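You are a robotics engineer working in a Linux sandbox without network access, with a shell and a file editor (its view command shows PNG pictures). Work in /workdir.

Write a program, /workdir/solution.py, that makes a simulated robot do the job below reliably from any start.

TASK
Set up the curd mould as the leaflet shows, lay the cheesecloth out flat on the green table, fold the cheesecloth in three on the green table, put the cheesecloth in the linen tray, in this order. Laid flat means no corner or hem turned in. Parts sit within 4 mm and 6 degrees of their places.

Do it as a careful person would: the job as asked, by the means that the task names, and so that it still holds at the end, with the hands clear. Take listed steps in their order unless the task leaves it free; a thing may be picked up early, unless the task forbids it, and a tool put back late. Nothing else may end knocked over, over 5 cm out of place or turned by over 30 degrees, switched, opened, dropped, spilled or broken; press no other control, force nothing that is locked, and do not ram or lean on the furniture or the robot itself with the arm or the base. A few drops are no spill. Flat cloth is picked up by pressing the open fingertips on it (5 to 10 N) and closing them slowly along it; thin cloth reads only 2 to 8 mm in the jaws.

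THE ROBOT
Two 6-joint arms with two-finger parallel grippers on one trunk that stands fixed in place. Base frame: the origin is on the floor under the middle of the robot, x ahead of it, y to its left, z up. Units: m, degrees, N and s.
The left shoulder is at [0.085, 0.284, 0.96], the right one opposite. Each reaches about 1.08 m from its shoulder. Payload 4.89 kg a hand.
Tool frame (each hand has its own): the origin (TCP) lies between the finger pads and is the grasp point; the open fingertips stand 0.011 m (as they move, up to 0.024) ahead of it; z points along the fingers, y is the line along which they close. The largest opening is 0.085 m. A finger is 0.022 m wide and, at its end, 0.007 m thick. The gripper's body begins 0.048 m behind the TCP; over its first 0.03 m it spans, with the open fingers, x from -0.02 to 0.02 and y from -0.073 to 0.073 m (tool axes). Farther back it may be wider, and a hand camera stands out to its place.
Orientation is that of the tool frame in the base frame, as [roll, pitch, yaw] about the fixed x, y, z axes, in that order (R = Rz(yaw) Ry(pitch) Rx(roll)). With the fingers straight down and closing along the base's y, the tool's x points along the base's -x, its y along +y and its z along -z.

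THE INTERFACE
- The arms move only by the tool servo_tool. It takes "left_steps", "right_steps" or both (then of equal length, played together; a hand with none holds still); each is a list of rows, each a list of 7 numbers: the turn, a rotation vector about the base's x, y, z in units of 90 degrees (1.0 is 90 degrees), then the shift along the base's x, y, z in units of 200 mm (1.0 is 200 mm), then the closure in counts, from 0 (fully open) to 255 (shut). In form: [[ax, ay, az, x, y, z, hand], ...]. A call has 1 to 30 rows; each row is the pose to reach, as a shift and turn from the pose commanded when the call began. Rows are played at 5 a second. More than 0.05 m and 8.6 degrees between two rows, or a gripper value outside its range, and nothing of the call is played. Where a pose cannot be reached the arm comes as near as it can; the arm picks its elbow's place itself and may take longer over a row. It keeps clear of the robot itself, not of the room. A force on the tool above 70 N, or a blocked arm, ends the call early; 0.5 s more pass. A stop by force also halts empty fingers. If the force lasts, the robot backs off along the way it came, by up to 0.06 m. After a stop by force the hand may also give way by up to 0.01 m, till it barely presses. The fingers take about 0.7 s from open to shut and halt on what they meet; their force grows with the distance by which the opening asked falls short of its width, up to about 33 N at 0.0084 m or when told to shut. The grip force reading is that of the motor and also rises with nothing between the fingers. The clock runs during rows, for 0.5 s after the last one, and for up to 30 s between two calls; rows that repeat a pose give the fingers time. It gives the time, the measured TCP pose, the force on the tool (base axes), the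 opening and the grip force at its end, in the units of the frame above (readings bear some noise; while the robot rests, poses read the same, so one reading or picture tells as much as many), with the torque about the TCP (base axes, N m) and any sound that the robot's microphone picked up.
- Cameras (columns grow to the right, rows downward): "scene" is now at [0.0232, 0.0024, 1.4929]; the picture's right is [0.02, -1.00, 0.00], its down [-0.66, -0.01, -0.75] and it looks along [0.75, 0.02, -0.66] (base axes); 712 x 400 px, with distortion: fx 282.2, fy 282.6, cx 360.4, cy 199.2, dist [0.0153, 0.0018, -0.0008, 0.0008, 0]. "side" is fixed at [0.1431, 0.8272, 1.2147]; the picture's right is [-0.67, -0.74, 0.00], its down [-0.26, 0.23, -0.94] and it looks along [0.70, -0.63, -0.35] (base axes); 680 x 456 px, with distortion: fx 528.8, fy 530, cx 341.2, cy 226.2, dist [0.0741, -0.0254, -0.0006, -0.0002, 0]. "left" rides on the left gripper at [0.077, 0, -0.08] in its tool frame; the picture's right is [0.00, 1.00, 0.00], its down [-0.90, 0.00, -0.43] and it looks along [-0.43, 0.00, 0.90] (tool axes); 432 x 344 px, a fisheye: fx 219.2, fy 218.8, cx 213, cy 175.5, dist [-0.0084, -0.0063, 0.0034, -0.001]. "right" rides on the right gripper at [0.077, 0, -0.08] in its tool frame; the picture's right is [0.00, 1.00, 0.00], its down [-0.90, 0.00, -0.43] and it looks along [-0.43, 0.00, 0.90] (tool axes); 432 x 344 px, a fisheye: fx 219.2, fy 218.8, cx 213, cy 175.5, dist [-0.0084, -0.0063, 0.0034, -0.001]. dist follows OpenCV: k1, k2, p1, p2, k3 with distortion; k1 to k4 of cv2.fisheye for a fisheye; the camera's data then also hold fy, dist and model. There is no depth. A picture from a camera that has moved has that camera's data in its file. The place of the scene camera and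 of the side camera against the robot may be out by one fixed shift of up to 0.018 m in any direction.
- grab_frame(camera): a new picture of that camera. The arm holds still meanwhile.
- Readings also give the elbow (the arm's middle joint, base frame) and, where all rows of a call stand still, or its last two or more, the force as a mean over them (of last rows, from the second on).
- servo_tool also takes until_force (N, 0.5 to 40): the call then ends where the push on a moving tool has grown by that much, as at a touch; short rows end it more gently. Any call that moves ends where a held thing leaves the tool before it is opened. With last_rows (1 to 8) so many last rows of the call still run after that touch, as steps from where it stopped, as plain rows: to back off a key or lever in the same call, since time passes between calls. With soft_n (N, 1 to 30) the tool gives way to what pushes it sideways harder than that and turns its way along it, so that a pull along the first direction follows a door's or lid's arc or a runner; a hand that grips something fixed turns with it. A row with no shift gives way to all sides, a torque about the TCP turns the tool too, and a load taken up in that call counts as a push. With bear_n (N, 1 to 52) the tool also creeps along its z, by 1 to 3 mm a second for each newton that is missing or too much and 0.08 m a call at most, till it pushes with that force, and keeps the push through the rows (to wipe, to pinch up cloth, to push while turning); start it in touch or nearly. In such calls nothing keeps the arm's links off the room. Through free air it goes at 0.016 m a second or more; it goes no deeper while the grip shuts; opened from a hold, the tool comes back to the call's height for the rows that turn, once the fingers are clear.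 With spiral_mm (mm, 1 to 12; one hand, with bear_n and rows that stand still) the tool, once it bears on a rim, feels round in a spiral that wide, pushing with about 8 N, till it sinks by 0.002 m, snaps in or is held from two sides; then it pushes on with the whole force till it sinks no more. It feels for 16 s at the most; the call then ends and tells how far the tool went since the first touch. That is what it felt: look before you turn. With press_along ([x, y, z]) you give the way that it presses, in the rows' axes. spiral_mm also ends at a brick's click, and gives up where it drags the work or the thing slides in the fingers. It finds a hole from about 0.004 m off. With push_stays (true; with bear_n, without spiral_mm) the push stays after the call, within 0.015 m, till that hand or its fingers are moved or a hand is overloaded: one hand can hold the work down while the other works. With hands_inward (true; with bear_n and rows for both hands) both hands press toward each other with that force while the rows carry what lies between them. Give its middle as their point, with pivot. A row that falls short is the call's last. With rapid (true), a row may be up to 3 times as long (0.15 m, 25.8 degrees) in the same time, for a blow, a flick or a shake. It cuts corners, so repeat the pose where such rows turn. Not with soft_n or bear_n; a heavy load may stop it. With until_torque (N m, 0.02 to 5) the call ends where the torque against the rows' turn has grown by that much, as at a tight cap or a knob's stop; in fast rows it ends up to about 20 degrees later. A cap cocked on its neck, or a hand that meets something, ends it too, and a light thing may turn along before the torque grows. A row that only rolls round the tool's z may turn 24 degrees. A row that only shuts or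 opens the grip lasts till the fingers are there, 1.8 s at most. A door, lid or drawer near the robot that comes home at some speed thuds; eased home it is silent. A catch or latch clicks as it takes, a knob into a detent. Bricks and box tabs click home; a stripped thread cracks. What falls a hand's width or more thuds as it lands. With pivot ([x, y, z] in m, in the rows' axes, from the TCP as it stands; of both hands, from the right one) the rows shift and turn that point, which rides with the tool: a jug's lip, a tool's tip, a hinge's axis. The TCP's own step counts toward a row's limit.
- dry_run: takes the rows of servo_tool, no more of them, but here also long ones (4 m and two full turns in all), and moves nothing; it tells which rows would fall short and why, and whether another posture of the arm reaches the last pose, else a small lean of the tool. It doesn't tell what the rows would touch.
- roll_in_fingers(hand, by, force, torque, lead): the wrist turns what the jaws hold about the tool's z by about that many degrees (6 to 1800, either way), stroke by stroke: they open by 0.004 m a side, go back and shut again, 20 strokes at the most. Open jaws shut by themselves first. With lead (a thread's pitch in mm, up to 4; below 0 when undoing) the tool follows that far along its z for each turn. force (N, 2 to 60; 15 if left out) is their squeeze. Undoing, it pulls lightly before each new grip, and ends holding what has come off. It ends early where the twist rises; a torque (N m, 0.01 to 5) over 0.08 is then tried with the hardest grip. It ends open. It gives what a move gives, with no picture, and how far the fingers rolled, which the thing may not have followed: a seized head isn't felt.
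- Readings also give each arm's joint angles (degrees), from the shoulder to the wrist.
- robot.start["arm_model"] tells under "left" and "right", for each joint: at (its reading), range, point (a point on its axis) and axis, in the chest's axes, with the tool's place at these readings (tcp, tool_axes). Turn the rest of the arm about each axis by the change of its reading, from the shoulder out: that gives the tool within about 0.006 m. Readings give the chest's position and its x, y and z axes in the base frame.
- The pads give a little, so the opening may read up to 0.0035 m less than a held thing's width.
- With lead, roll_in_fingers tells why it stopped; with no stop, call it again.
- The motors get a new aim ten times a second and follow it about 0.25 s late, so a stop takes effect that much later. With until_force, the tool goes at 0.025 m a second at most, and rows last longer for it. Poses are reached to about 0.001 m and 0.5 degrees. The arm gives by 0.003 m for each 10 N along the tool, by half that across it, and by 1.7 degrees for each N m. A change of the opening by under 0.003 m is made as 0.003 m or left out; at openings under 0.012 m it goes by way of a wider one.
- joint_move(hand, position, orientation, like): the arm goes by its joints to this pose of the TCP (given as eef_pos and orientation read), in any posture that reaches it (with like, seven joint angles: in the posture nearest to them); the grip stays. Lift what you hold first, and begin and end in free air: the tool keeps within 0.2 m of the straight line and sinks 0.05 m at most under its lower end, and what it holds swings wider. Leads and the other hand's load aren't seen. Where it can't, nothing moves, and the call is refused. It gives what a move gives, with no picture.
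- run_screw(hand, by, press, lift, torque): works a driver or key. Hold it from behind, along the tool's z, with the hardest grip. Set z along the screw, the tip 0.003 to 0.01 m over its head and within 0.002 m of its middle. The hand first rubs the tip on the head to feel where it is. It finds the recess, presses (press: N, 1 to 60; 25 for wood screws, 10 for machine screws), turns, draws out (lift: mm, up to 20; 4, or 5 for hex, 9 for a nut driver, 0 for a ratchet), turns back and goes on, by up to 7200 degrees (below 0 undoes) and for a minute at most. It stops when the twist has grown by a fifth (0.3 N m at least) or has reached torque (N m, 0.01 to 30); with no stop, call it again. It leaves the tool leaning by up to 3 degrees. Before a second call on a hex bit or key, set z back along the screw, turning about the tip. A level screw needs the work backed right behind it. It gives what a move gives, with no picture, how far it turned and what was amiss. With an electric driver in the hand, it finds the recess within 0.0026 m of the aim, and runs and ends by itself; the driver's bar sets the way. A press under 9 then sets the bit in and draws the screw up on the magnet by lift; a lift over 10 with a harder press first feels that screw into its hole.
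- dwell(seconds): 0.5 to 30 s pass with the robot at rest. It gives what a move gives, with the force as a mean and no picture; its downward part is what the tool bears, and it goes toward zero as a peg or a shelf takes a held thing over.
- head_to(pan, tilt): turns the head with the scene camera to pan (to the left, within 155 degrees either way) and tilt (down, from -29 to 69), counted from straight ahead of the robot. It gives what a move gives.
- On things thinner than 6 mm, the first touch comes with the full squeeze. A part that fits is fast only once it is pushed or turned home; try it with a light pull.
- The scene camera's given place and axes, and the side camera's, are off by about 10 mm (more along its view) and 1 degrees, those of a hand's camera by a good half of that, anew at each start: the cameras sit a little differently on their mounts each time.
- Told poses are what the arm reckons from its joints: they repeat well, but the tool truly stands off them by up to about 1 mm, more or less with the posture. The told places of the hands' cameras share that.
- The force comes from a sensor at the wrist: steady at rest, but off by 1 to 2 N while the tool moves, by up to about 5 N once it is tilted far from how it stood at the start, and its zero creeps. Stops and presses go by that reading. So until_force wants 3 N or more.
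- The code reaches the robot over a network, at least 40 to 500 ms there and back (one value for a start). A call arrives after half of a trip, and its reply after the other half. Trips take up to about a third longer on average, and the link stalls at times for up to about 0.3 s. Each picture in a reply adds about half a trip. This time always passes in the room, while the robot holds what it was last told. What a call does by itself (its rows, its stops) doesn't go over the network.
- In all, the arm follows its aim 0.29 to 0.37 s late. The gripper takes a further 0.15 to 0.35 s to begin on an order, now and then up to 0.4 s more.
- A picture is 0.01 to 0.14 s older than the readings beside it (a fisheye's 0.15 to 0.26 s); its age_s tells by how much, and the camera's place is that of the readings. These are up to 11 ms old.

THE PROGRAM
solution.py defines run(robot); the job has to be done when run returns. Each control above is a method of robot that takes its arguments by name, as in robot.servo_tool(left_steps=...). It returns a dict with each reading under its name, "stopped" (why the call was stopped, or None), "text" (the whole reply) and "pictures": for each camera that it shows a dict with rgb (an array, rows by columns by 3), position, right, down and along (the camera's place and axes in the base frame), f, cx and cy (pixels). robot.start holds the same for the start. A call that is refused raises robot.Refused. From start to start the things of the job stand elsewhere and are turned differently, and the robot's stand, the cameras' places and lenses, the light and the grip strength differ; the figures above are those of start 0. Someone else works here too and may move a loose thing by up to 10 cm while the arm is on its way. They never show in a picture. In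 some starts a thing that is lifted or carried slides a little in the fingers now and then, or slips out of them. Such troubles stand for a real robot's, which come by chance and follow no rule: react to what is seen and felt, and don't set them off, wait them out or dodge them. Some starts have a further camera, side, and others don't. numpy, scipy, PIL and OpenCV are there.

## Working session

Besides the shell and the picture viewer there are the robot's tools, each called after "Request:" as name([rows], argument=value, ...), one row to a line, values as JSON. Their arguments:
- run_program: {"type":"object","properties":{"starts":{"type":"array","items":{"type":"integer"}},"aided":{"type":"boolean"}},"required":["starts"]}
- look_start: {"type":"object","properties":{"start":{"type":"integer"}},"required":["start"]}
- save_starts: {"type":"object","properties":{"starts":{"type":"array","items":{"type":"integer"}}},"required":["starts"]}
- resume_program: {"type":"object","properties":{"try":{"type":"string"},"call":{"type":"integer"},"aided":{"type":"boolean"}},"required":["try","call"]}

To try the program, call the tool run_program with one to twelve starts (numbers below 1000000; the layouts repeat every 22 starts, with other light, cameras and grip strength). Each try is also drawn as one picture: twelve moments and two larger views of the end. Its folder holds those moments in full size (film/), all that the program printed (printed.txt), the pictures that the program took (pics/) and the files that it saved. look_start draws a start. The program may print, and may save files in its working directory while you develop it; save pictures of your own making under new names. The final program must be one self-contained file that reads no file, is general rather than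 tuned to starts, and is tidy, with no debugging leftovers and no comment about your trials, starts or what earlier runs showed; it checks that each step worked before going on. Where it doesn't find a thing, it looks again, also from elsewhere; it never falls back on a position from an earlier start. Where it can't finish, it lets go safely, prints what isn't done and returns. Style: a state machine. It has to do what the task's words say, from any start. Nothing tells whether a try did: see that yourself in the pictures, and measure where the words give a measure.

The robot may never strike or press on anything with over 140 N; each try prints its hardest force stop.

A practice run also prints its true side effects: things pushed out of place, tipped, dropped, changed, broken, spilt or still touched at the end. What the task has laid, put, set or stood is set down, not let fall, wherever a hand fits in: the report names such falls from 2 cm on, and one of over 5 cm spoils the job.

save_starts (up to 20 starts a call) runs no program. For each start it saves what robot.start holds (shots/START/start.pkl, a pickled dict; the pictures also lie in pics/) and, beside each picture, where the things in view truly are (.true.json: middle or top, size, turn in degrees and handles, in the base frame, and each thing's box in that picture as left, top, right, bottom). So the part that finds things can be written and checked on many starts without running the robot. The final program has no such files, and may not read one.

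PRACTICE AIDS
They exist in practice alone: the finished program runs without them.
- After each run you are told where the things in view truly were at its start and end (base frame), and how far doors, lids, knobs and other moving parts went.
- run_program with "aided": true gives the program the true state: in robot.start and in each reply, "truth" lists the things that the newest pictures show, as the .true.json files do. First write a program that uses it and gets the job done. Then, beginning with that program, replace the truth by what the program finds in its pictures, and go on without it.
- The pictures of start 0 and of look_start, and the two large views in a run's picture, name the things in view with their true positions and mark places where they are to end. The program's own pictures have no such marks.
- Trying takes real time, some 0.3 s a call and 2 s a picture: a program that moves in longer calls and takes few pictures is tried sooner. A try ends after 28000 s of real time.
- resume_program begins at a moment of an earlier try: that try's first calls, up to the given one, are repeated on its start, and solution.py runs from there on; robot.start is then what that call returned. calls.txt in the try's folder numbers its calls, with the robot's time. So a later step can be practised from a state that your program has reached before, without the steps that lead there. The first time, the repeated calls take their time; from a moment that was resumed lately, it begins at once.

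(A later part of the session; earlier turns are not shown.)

View /workdir/v/a.png

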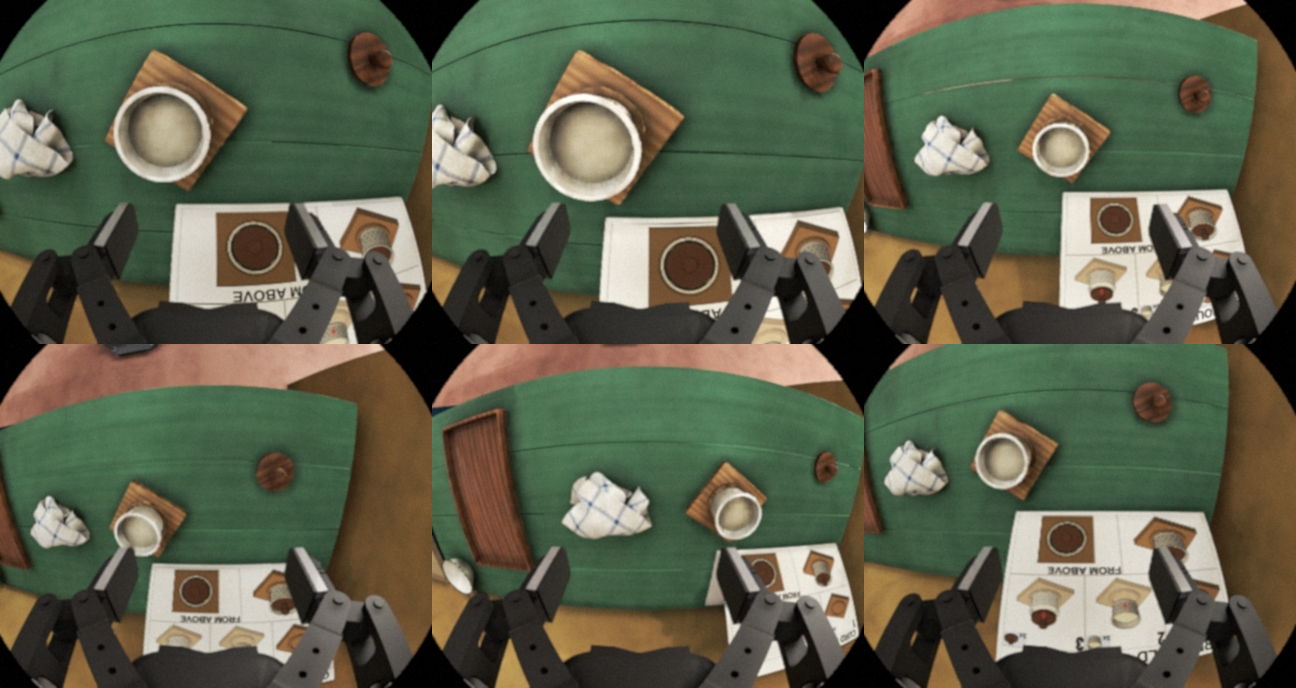

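```bash
cd /workdir; ls dev/src; wc -l dev/src/*; cat dev/src/g1_handler*
```

```text
a0_head.py
b1_camera.py
b2_things.py
c1_arms.py
d1_cloth.py
e1_room.py
f1_parts.py
g1_handler.py
h1_job.py
   37 dev/src/a0_head.py
   89 dev/src/b1_camera.py
  167 dev/src/b2_things.py
  230 dev/src/c1_arms.py
  181 dev/src/d1_cloth.py
  249 dev/src/e1_room.py
  137 dev/src/f1_parts.py
  315 dev/src/g1_handler.py
  163 dev/src/h1_job.py
 1568 total

# ---------------------------------------------------------------- handling the cloth

class Pinch:
    """A hand's pose on the cloth, the way from its outer to its inner finger, and the vertex that it takes."""

    def __init__(self, pose, inward, vertex=None):
        self.pose, self.inward, self.vertex = pose, inward, vertex
        self.reach = inward * pose.opening / 2           # from between the fingers to the inner one


class Handler:
    """Pinches the cloth up from the table and lays it down again."""

    OPENING, INSET = 0.062, 0.03
    CARRY = 0.158                        # how far the pinched ridge travels in the fold
    LAYS = {        # the fingertips' way, as distance behind the table's edge and height, when both hands lay the cloth
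        'away': [(-0.04, 0.38), (-0.04, 0.14), (0.02, 0.036), (0.16, 0.03), (0.3, 0.02), (0.32, 0.008)],
        'near': [(0.4, 0.35), (0.31, 0.27), (0.22, 0.19), (0.13, 0.1), (0.07, 0.03), (0.045, 0.008)],
        'over': [(0.43, 0.34), (0.41, 0.25), (0.35, 0.19), (0.22, 0.11), (0.06, 0.04), (-0.005, 0.02), (-0.012, 0.004)],
    }

    def __init__(self, room):
        self.room, self.arms = room, room.arms
        self.random = np.random.default_rng(0)
        self.last_lay = None

    def pinches(self, hand, vertex):
        """The ways in which a hand can take a vertex: closing toward it, or askew where things are in the way.
        A corner that stays turned in is taken nearer to its tip, and a little differently each time."""
        opening, inset = self.OPENING, self.INSET
        if vertex.stubborn:
            opening, inset = self.random.uniform([0.038, -0.003], [0.048, 0.012])
        for skew in (0, -40, 40):
            inward = heading(bearing(vertex.inward) + skew)
            middle = vertex.xy + inset * unit(inward + 0.5 * vertex.inward)
            for yaw in sorted((wrap(bearing(inward) + turn) for turn in (-90, 90)), key=abs):
                pose = Pose([*middle, self.room.floor(middle)], yaw, opening=opening)
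                ends = [reaching(hand, pose.shifted(shift * inward), level=True) for shift in (0, opening / 2)]
                if None not in ends and (middle - opening / 2 * inward)[0] > self.room.edge:
                    pose = pose.but(lean=max((end.lean for end in ends), key=size))
                    if self.room.allows(hand, pose):
                        yield Pinch(pose, inward, vertex)

    def bear_on(self, poses, push):
        """Bring the hands down on the cloth till each of them bears."""
        self.room.travel({hand: pose.shifted(z=0.07) for hand, pose in poses.items()})
        self.arms.go({**{hand: pose.shifted(z=0.008) for hand, pose in poses.items()}, 'step': 0.02})
        for _ in range(4):
            self.arms.stay(poses, 5, **push)
            if all(self.arms.force(hand)[2] > 0.55 * push['bear_n'] for hand in poses):
                break

    def pinch(self, pinches, keep_inner=True):
        """Press the open fingertips on the cloth and close them slowly; jaws that stall wide close anew.
        Returns the hands that hold cloth."""
        poses = {hand: pinch.pose for hand, pinch in pinches.items()}
        self.bear_on(poses, PRESS)
        shifts = {hand: pinch.reach * keep_inner for hand, pinch in pinches.items()}
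        self.arms.go({**{hand: self.arms.pose(hand).shifted(shifts[hand]).but(opening=SHUT) for hand in poses}, 'rows': 8},
                     {'rows': 4}, **PRESS)
        for _ in range(2):
            if stalled := {hand: self.arms.pose(hand) for hand in poses if self.arms.width(hand) > 0.0105}:
                with contextlib.suppress(Slipped):
                    self.arms.go({**{hand: pose.but(opening=0.028) for hand, pose in stalled.items()}, 'rows': 2}, {'rows': 2},
                                 {**stalled, 'rows': 4}, {'rows': 4})
        with contextlib.suppress(Slipped):
            self.arms.go({**{hand: self.arms.pose(hand).shifted(z=0.025) for hand in poses}, 'step': 0.008})
        return [hand for hand in poses if self.arms.holds(hand)]

    def let_go(self, hands, outward=None):
        """Open the fingers, moving them outward meanwhile so that the inner one stays, and rise."""
        opened = {}
        for hand in hands:
            now = self.arms.pose(hand)
            wide = now.shifted(0.025 * outward[hand] if outward else (0, 0)).but(opening=0.055)
            opened[hand] = self.room.toward(hand, now.but(opening=0.018), wide)
        self.arms.go({**opened, 'rows': 4}, {'rows': 2}, {**{hand: pose.shifted(z=0.09) for hand, pose in opened.items()}, 'step': 0.03})

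    # -- one hand

    def plan_trail(self, cloth):
        """The vertex to hang the cloth by: a corner if one shows, else a point that juts out far."""
        def merit(vertex):
            return vertex.likeness + size(vertex.xy - cloth.middle) - 3 * vertex.height + self.random.uniform(0, 0.1)

        spare = [Vertex(cloth.middle + 0.03 * heading(way), [-heading(way)] * 2, 0.0) for way in (180, 135, 225, 90)]
        for vertex in sorted(cloth.vertices, key=merit, reverse=True) + spare:
            for hand in sorted(HANDS, key=lambda hand: size(vertex.xy - shoulder(hand)[:2])):
                for pinch in self.pinches(hand, vertex):
                    return {hand: pinch}
        raise Missing('a way to reach the cheesecloth')

    def trail(self, hand):
        """Let the cloth hang out from one hand, and lay it down the lane from far to near."""
        room, now = self.room, self.arms.pose(hand)
        middle, side = np.mean(room.lane()), SIDE[hand]
        yaw = float(np.clip(now.yaw, -90, 90))
        high = room.level + 0.46
        near = Pose([room.edge + 0.05, middle - 0.05 * side, room.level + 0.01], yaw, opening=SHUT)
        far = next(pose for ahead in np.arange(0.44, 0.1, -0.02)
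                   if (pose := reaching(hand, Pose([room.edge + ahead, middle + 0.06 * side, high], yaw, opening=SHUT))))
        near = reaching(hand, near)
        rise = [reaching(hand, now.but(lean=(0, 0)).at_height(z)) for z in np.linspace(now.tip[2], high, 4)[1:]]
        self.arms.go(*({hand: pose} for pose in rise if pose), {hand: far}, {'rows': 3})
        way = [reaching(hand, far.toward(near, share).but(lean=(0, 0))) for share in np.linspace(0, 1, 7)[1:]]
        self.arms.go(*({hand: pose, 'step': 0.03} for pose in way))
        self.let_go([hand], {hand: np.array([-0.5, 0])})

    # -- two hands

    def laying(self, hand, x, half_span, height, yaw):
        tip = [self.room.edge + x, np.mean(self.room.lane()) + SIDE[hand] * half_span, self.room.level + height]
        return reaching(hand, Pose(tip, yaw, opening=SHUT))

    def plan_pair(self, vertices, overhang=False):
        """How both hands take these vertices and lay the cloth so that the corners needn't be twisted.
        Returns the pinches, the yaws for laying and the name of the lay; or None."""
        turn = wrap(90 - bearing(vertices['left'].xy - vertices['right'].xy))
        if abs(turn) > 115:
            return None
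        turned = {hand: bearing(vertex.inward) + turn for hand, vertex in vertices.items()}
        lay = 'away' if sum(heading(way)[0] for way in turned.values()) < 0.3 else 'over' if overhang else 'near'
        options = {}
        for hand, vertex in vertices.items():
            natural = -SIDE[hand] * (135 if lay == 'away' else 45)
            twist = turn + wrap(natural - turned[hand])
            options[hand] = [(pinch, pinch.pose.yaw + twist) for pinch in self.pinches(hand, vertex) if all(
                self.room.allows(hand, self.laying(hand, x, 0.13, height, pinch.pose.yaw + twist))
                for x, height in self.LAYS[lay])]
        for (left, left_yaw), (right, right_yaw) in itertools.product(options['left'], options['right']):
            pinches, yaws = {'left': left, 'right': right}, {'left': left_yaw, 'right': right_yaw}
            shut = kept_apart({hand: pinch.pose.shifted(pinch.reach) for hand, pinch in pinches.items()}, level=True)
            if shut is None or None in self.lifting(shut, yaws):
                continue
            poses = {hand: pinch.pose.but(lean=shut[hand].lean) for hand, pinch in pinches.items()}
            if all(self.room.allows(*entry) for entry in poses.items()) and gap_along(self.room.route(poses)) > 0.012:
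                return {hand: Pinch(poses[hand], pinch.inward, pinch.vertex) for hand, pinch in pinches.items()}, yaws, lay
        return None

    def lifting(self, poses, yaws):
        """The way from where both hands hold the cloth to where it hangs between them over the lane."""
        left, right = poses['left'].tip, poses['right'].tip
        start = np.r_[(left + right) / 2, bearing(left - right), size(left - right) / 2]
        end = np.r_[self.room.edge + 0.17, np.mean(self.room.lane()), self.room.level + 0.38, 90, min(start[4], 0.12)]
        end[3] = start[3] + wrap(end[3] - start[3])
        way = []
        for rise, share in ((0.3, 0), (0.5, 0.15), (0.7, 0.35), (0.9, 0.6), (1, 0.8), (1, 1)):
            x, y, z, angle, half = start + (end - start) * [share, share, rise, share, share]
            upright = {hand: Pose([*([x, y] + SIDE[hand] * half * heading(angle)), z],
                                  pose.yaw + (yaws[hand] - pose.yaw) * share, opening=SHUT) for hand, pose in poses.items()}
            way.append(kept_apart({hand: reaching(hand, pose) or pose for hand, pose in upright.items()}))
        return way

    def hem_merit(self, cloth, ends):
        """A side is the likelier to be a true hem the longer it is and the more its ends look like corners.
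        On a sheet that is all but flat, a turned corner is taken if it hung free the last time, else left free."""
        left, right = ends.values()
        far = (left.inward + right.inward)[0] < -0.5
        merit = min(size(left.xy - right.xy), 0.3) + 0.02 * (left.likeness + right.likeness - far)
        for corner in (left, right):
            if cloth.all_but_flat() and cloth.flaw(corner) > 0:
                merit += -0.03 if (corner.inward[0] < 0) == (self.last_lay == 'away') else 0.08
        return merit + self.random.uniform(0, 0.03)

    def plan_spread(self, cloth, stubborn):
        """The pair of vertices most likely to be the two ends of a hem, and its plan; or None.
        A sheet is taken by a side, which is laid over the table's edge, where its corners hang out."""
        if cloth.is_sheet(0.5):
            for ends in sorted(cloth.hems(), key=lambda ends: -self.hem_merit(cloth, ends)):
                for corner in ends.values():
                    corner.stubborn = stubborn and cloth.all_but_flat() and cloth.flaw(corner) > 0
                if size(ends['left'].xy - ends['right'].xy) > 0.2 and (plan := self.plan_pair(ends, cloth.is_sheet(0.66))):
                    return plan
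        ranked = []
        for left, right in itertools.permutations(cloth.vertices, 2):
            span = size(left.xy - right.xy)
            if 0.14 < span < CLOTH + 0.012 and max(left.likeness, right.likeness) > 0.25:
                line = unit(right.xy - left.xy)
                facing = max(arm @ line for arm in left.arms) + max(-arm @ line for arm in right.arms)
                merit = (left.likeness + 0.1) * (right.likeness + 0.1) * (0.2 + span) * (2.2 + facing)
                outward = left_of(line) @ (left.inward + right.inward) < 0.3
                ranked.append((merit * (1.0 if outward else 0.7) * self.random.uniform(0.85, 1), left, right))
        for _, left, right in sorted(ranked, key=lambda entry: -entry[0])[:12]:
            if plan := self.plan_pair({'left': left, 'right': right}):
                return plan
        return None

    def spread(self, yaws, lay, tension):
        """Lift the cloth with both hands, draw it taut and lay it along the lane. Returns whether it was laid."""
        self.arms.go(*filter(None, self.lifting({hand: self.arms.pose(hand) for hand in HANDS}, yaws)), {'rows': 2})
        apart = {hand: self.laying(hand, 0.17, 0.165, 0.38, yaws[hand]) for hand in HANDS}
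        if None in apart.values() or not all(map(self.arms.holds, HANDS)):
            return False
        self.arms.go({**apart, 'step': 0.004}, until_force=tension)
        if not all(map(self.arms.holds, HANDS)):
            return False
        half = min((self.arms.pose('left').tip - self.arms.pose('right').tip)[1], np.ptp(self.room.lane()) - 0.06) / 2 - 0.002
        legs = [kept_apart({hand: self.laying(hand, x, half, height, yaws[hand]) for hand in HANDS})
                for x, height in self.LAYS[lay]]
        if half < 0.058 or None in legs:
            return False
        self.last_lay = lay
        self.arms.go(*legs[:2], *({**leg, 'step': 0.03} for leg in legs[2:-1]), {**legs[-1], 'step': 0.01})
        self.let_go(HANDS, {hand: heading(SIDE[hand] * (45 if lay == 'away' else 135)) for hand in HANDS})
        return True

    def plan_slide(self, cloth):
        """The poses on its far corners from which and to which the sheet is drawn, to lie square in the lane; or None."""
        room = self.room
        middle, along, length, _ = cloth.frame()
        for inset in (0.03, 0.06):
            starts, aims = {}, {}
            for hand, corner in cloth.hem(far=True).items():
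                spot, yaw = corner.xy + inset * corner.inward, wrap(bearing(corner.inward) + 90, 180)
                ahead, aside = (spot - middle) @ along - length / 2, (spot - middle) @ left_of(along)
                aim = [room.edge + CLOTH + 0.03 + ahead, np.mean(room.lane()) + aside]
                starts[hand], aims[hand] = (reaching(hand, Pose([*xy, room.level], turned, opening=0.04), level=True)
                                            for xy, turned in ((spot, yaw), (aim, yaw - bearing(along))))
            ends = [kept_apart(poses, level=True) for poses in (starts, aims)]
            if all(ends) and all(room.allows(hand, ends[0][hand].toward(ends[1][hand], share))
                                 for hand in HANDS for share in np.linspace(0, 1, 8)):
                return ends
        return None

    def slide(self, starts, aims):
        """Press lightly on the sheet and draw it over the table."""
        self.bear_on(starts, STROKE)
        self.arms.go({**{hand: aims[hand].at_height(self.arms.pose(hand).tip[2]) for hand in HANDS}, 'step': 0.012}, **STROKE)
        self.arms.go({hand: self.arms.pose(hand).shifted(z=0.06) for hand in HANDS})

    def give_up(self):
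        """Lay down whatever cloth the hands still hold."""
        holding = {hand: self.arms.pose(hand) for hand in HANDS if self.arms.holds(hand)}
        if any(pose.tip[2] > self.room.level + 0.1 for pose in holding.values()):
            self.drop_to_one(max(holding, key=lambda hand: holding[hand].tip[2]))
        elif holding:
            self.arms.go({**{hand: self.room.toward(hand, pose, pose.at_height(self.room.level + 0.015))
                             for hand, pose in holding.items()}, 'step': 0.015})
            self.let_go(list(holding))

    def drop_to_one(self, keep):
        """Go on with one hand: the other lets go, and the cloth is trailed down."""
        other = OTHER[keep]
        now = self.arms.pose(other).but(opening=0.035)
        away = unit((now.tip - self.arms.pose(keep).tip)[:2])
        self.arms.go({other: now, 'rows': 3}, {'rows': 2}, {other: now.shifted(0.07 * away, 0.05), 'step': 0.025})
        self.room.travel({other: self.room.rest(other)})
        self.trail(keep)

    # -- folding

    def fold(self, cloth):
        """Pinch up a ridge along the third line and carry it over toward the hem on the tray's side.
        The cloth under it doubles back, and lies in three layers. Returns whether both hands had the ridge."""
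        hems = [cloth.hem(far) for far in (False, True)]
        along = unit(sum(corner.xy for corner in hems[1].values()) - sum(corner.xy for corner in hems[0].values()))
        ways = [unit(hem['right'].xy - hem['left'].xy) for hem in hems]
        spots = [hem['right'].xy - way * CLOTH * 2 / 3 + along * inset for hem, way, inset in zip(hems, ways, (0.02, -0.02))]
        plans = []
        for hands in (HANDS, HANDS[::-1]):
            arc = [{hand: reaching(hand, Pose([*(spot + way * self.CARRY / 2 * (1 - np.cos(a)) + along * slack * (a > 0)),
                                               self.room.level + (0.065 * np.sin(a) + 0.004 + 0.012 * a / np.pi) * (a > 0)],
                                              bearing(way) + 90, opening=SHUT), level=a == 0)
                    for hand, spot, way, slack in zip(hands, spots, ways, (0.002, -0.002))} for a in np.linspace(0, np.pi, 13)]
            if None not in (arc := [kept_apart(poses) for poses in arc]):
                plans.append(arc)
        if not plans:
            raise Missing('a way to fold the cheesecloth')
        arc = min(plans, key=lambda arc: max(size(pose.lean) for poses in arc for pose in poses.values()))
        held = self.pinch({hand: Pinch(pose.but(opening=0.067), ways[0]) for hand, pose in arc[0].items()}, keep_inner=False)
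        if len(held) == 2:
            self.arms.go(*arc[2:])
        self.let_go(HANDS)
        return len(held) == 2

    def take_strip(self, cloth):
        """Pinch the folded strip's left edge near both ends. Returns whether both hands hold it."""
        middle, along, length, width = cloth.frame()
        inward = -left_of(along)
        edge = middle + inward * (0.03 - width / 2)
        poses = {hand: reaching(hand, Pose([*(edge - SIDE[hand] * (length / 2 - 0.022) * along), self.room.level],
                                           bearing(along), opening=0.084), level=True) for hand in HANDS}
        if not (poses := kept_apart(poses)):
            raise Missing('a way to take the folded cheesecloth')
        return len(self.pinch({hand: Pinch(pose, inward) for hand, pose in poses.items()})) == 2

    def over_tray(self, span, aside, height):
        """Both hands over the tray, so far to the left of its middle, with the fingers leaning right; or None."""
        tray = self.room.things['tray']
        along = heading(wrap(tray.yaw, 180))
        middle = tray.xy + aside * left_of(along) - 0.01 * along
        poses = {hand: reaching(hand, Pose([*(middle - SIDE[hand] * span / 2 * along), self.room.floor(middle) + height],
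                                           bearing(along), -30 * left_of(along), SHUT)) for hand in HANDS}
        if all(self.room.allows(hand, pose) and size(pose.lean) < 57 for hand, pose in poses.items()):
            return kept_apart(poses)
        return None

    def lay_in_tray(self):
        """Carry the strip over the rim and lay it down from right to left, so that its lower edge trails."""
        span = size(self.arms.pose('left').tip - self.arms.pose('right').tip) - 0.001
        for first, low in itertools.product(np.arange(-0.06, 0.04, 0.005), (0.018, 0.024, 0.03)):
            last = np.clip(0.052, first + 0.06, first + 0.088)
            way = [self.over_tray(span, first + share * (last - first), height)
                   for share, height in ((0, 0.135), (0, 0.09), (0.5, 0.062), (1, low))]
            if None not in way:
                break
        else:
            raise Missing('a way to reach the tray')
        self.arms.go({**{hand: self.arms.pose(hand).at_height(self.room.level + 0.15) for hand in HANDS}, 'step': 0.025},
                     {**way[0], 'step': 0.03}, {'rows': 2}, *({**poses, 'step': 0.012} for poses in way[1:]))
        opened = {hand: pose.but(tip=pose.tip - pose.turn.apply([0, 0.014, 0]), opening=0.028) for hand, pose in way[-1].items()}
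        drawn = {hand: pose.but(tip=pose.tip - 0.04 * pose.along) for hand, pose in opened.items()}
        self.arms.go({**opened, 'rows': 4}, {'rows': 2}, {**drawn, 'step': 0.01},
                     {hand: pose.shifted(z=0.08) for hand, pose in drawn.items()})
```

```bash
cd /workdir; cat dev/src/h1_job*; cat dev/ed.py; cat dev/build.py
```

```text
# ---------------------------------------------------------------- the job

class Job:
    """The state machine. Each state is a method that returns the next state's name."""

    VISITS = {'survey': 3, 'check_mould': 24, 'check_cloth': 100, 'recover': 20}
    NEAR_MISSES = 26
    CLOTH_STEPS = ['the cheesecloth laid flat', 'the cheesecloth folded in three', 'the cheesecloth in the tray']

    def __init__(self, robot):
        self.arms = Arms(robot)
        self.room = Room(self.arms)
        self.fitter, self.handler = Fitter(self.room), Handler(self.room)
        self.seated = False              # whether the mould was felt to go down into its seat
        self.mould_set = False
        self.done = 0                    # how many of the cloth's steps hold
        self.part = self.cloth = self.plan = None
        self.shares = []                 # how open the cloth lay before each try to spread it
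        self.near_misses = 0             # how often it lay open but for a corner
        self.slides = 0                  # how often it was slid since it was last laid

    def survey(self):
        starts = {hand: self.arms.pose(hand) for hand in HANDS}
        self.arms.go({hand: pose.shifted([0, np.clip(pose.tip[1], -0.42, 0.42) - pose.tip[1]]) for hand, pose in starts.items()})
        self.room.feel_level()
        self.room.calibrate('tray')
        self.room.travel({'right': self.room.rest('right')})
        self.room.measure_table(self.room.calibrate('board'))
        self.room.find('follower')
        return 'check_mould'

    def check_mould(self):
        self.mould_set = False
        picture, mould = self.fitter.look_at_seat()
        if not (self.seated and mould and size(mould.xy - self.room.things['board'].xy) < 0.0035):
            self.part = self.room.find_propped('mould') if mould else self.room.find('mould')
            return 'fit_part'
        if not self.fitter.covered(picture, mould):
            self.part = self.room.find('follower')
            return 'fit_part'
        self.mould_set = True
        return 'finish' if self.done == 3 else 'check_cloth'

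    def fit_part(self):
        self.seated &= self.part.kind != 'mould'
        if self.fitter.take(self.part) and self.fitter.set_into(self.part.kind):
            self.seated = True
        return 'check_mould'

    def check_cloth(self):
        self.done = 0
        self.cloth = self.room.look_at_cloth()
        return 'choose_move'

    def choose_move(self):
        cloth = self.cloth
        if self.room.on_free_table(cloth):
            if cloth.lies_flat():
                self.done = 1
                return 'fold'
            self.near_misses += cloth.all_but_flat()
            if self.near_misses > self.NEAR_MISSES:
                return 'finish'
        elif self.slides < 2 and cloth.is_sheet(0.9 if self.slides else 0.55) and (plan := self.handler.plan_slide(cloth)):
            self.plan = plan
            return 'slide'
        self.slides = 0
        self.shares.append(cloth.share)
        stuck = len(self.shares) > 3 and max(self.shares[-3:]) < min(self.shares[-4] + 0.05, 0.8)
        self.plan = None if stuck else self.handler.plan_spread(cloth, stubborn=self.near_misses > 5)
        return 'spread' if self.plan else 'trail'

    def trail(self):
        self.shares.clear()
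        pinches = self.handler.plan_trail(self.cloth)
        hand, = pinches
        self.room.travel({OTHER[hand]: self.room.rest(OTHER[hand])})
        if self.handler.pinch(pinches):
            self.handler.trail(hand)
        else:
            self.handler.let_go([hand])
        return 'check_cloth'

    def spread(self):
        pinches, yaws, lay = self.plan
        tension = 8 if any(pinch.vertex.stubborn for pinch in pinches.values()) else 3
        if len(self.handler.pinch(pinches)) < 2:
            self.handler.let_go(HANDS)
        elif not self.handler.spread(yaws, lay, tension):
            self.handler.give_up()
        return 'check_cloth'

    def slide(self):
        self.slides += 1
        self.handler.slide(*self.plan)
        return 'check_cloth'

    def fold(self):
        self.shares.clear()
        self.slides = self.near_misses = 0
        return 'check_fold' if self.handler.fold(self.cloth) else 'check_cloth'

    def check_fold(self):
        self.done = 0
        self.cloth = self.room.look_at_cloth()
        if not self.cloth.lies_folded(fill=0.86):
            return 'choose_move'
        self.done = 2
        return 'stow'

    def stow(self):
        self.room.travel({'left': self.room.rest('left')})
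        self.room.find('tray')
        if not self.handler.take_strip(self.cloth):
            self.handler.let_go(HANDS)
            return 'check_fold'
        self.handler.lay_in_tray()
        return 'check_tray'

    def check_tray(self):
        self.cloth = cloth = self.room.look_in_tray()
        if not (cloth.found and cloth.lies_folded(fill=0.78) and np.percentile(self.room.inside_tray(cloth.points), 1) > -0.003):
            self.done = 0
            return 'choose_move' if cloth.found else 'check_cloth'
        self.done = 3
        self.room.travel({'right': self.room.rest('right')})
        return 'check_mould'

    def recover(self):
        """After a stop, a slip or a vain search: set down what the hands hold and look again."""
        self.set_down()
        if self.room.edge is None:
            return 'survey'
        return 'check_cloth' if self.mould_set else 'check_mould'

    def set_down(self):
        if self.mould_set:
            self.handler.give_up()
        elif self.part:
            self.fitter.put_down(self.part.kind)
        self.room.travel({hand: self.room.rest(hand) for hand in HANDS})

    def finish(self):
        for step in ['the curd mould set up'] * (not self.mould_set) + self.CLOTH_STEPS[self.done:]:
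            print('Not done:', step)
        self.set_down()

    def run(self, state='survey'):
        visits = collections.Counter()
        while state:
            visits[state] += 1
            if visits[state] > self.VISITS.get(state, 99):
                state = 'finish'
            try:
                state = getattr(self, state)()
            except Exception as trouble:     # whatever went wrong, the hands must still set down what they hold
                print(f'Trouble in {state}: {trouble!r}')
                state = None if state == 'finish' else 'recover'


def run(robot):
    Job(robot).run()
def sub(f,a,b,n=1):
    s=open('/workdir/dev/src/'+f).read(); assert s.count(a)>=1,(f,a); open('/workdir/dev/src/'+f,'w').write(s.replace(a,b,n))
def cut(f,a,b,new):
    s=open('/workdir/dev/src/'+f).read(); i=s.index(a); j=s.index(b,i) if b else len(s); open('/workdir/dev/src/'+f,'w').write(s[:i]+new+s[j:])
"""build.py [final | extra.py ...] [RUN:look]"""
import sys,glob,pickle
s=''.join(open(f).read()+'\n' for f in sorted(glob.glob('/workdir/dev/src/*.py'))).rstrip()+'\n'
if sys.argv[1:]!=['final']:
    s+=open('/workdir/dev/hooks.py').read()
    for a in sys.argv[1:]:
        if ':' in a:
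            r,k=a.split(':'); L=pickle.load(open(f'/workdir/runs/{r}/looks.pkl','rb'))[int(k)]
            s+='\nif START == %s: RESUME = %r\n'%(r.split('start')[1],{'room':L['room'],'call':L['call']}); print(r,'call',L['call'])
        else: s+='\n'+open('/workdir/dev/'+a).read()
compile(s,'solution.py','exec'); open('/workdir/solution.py','w').write(s)
```

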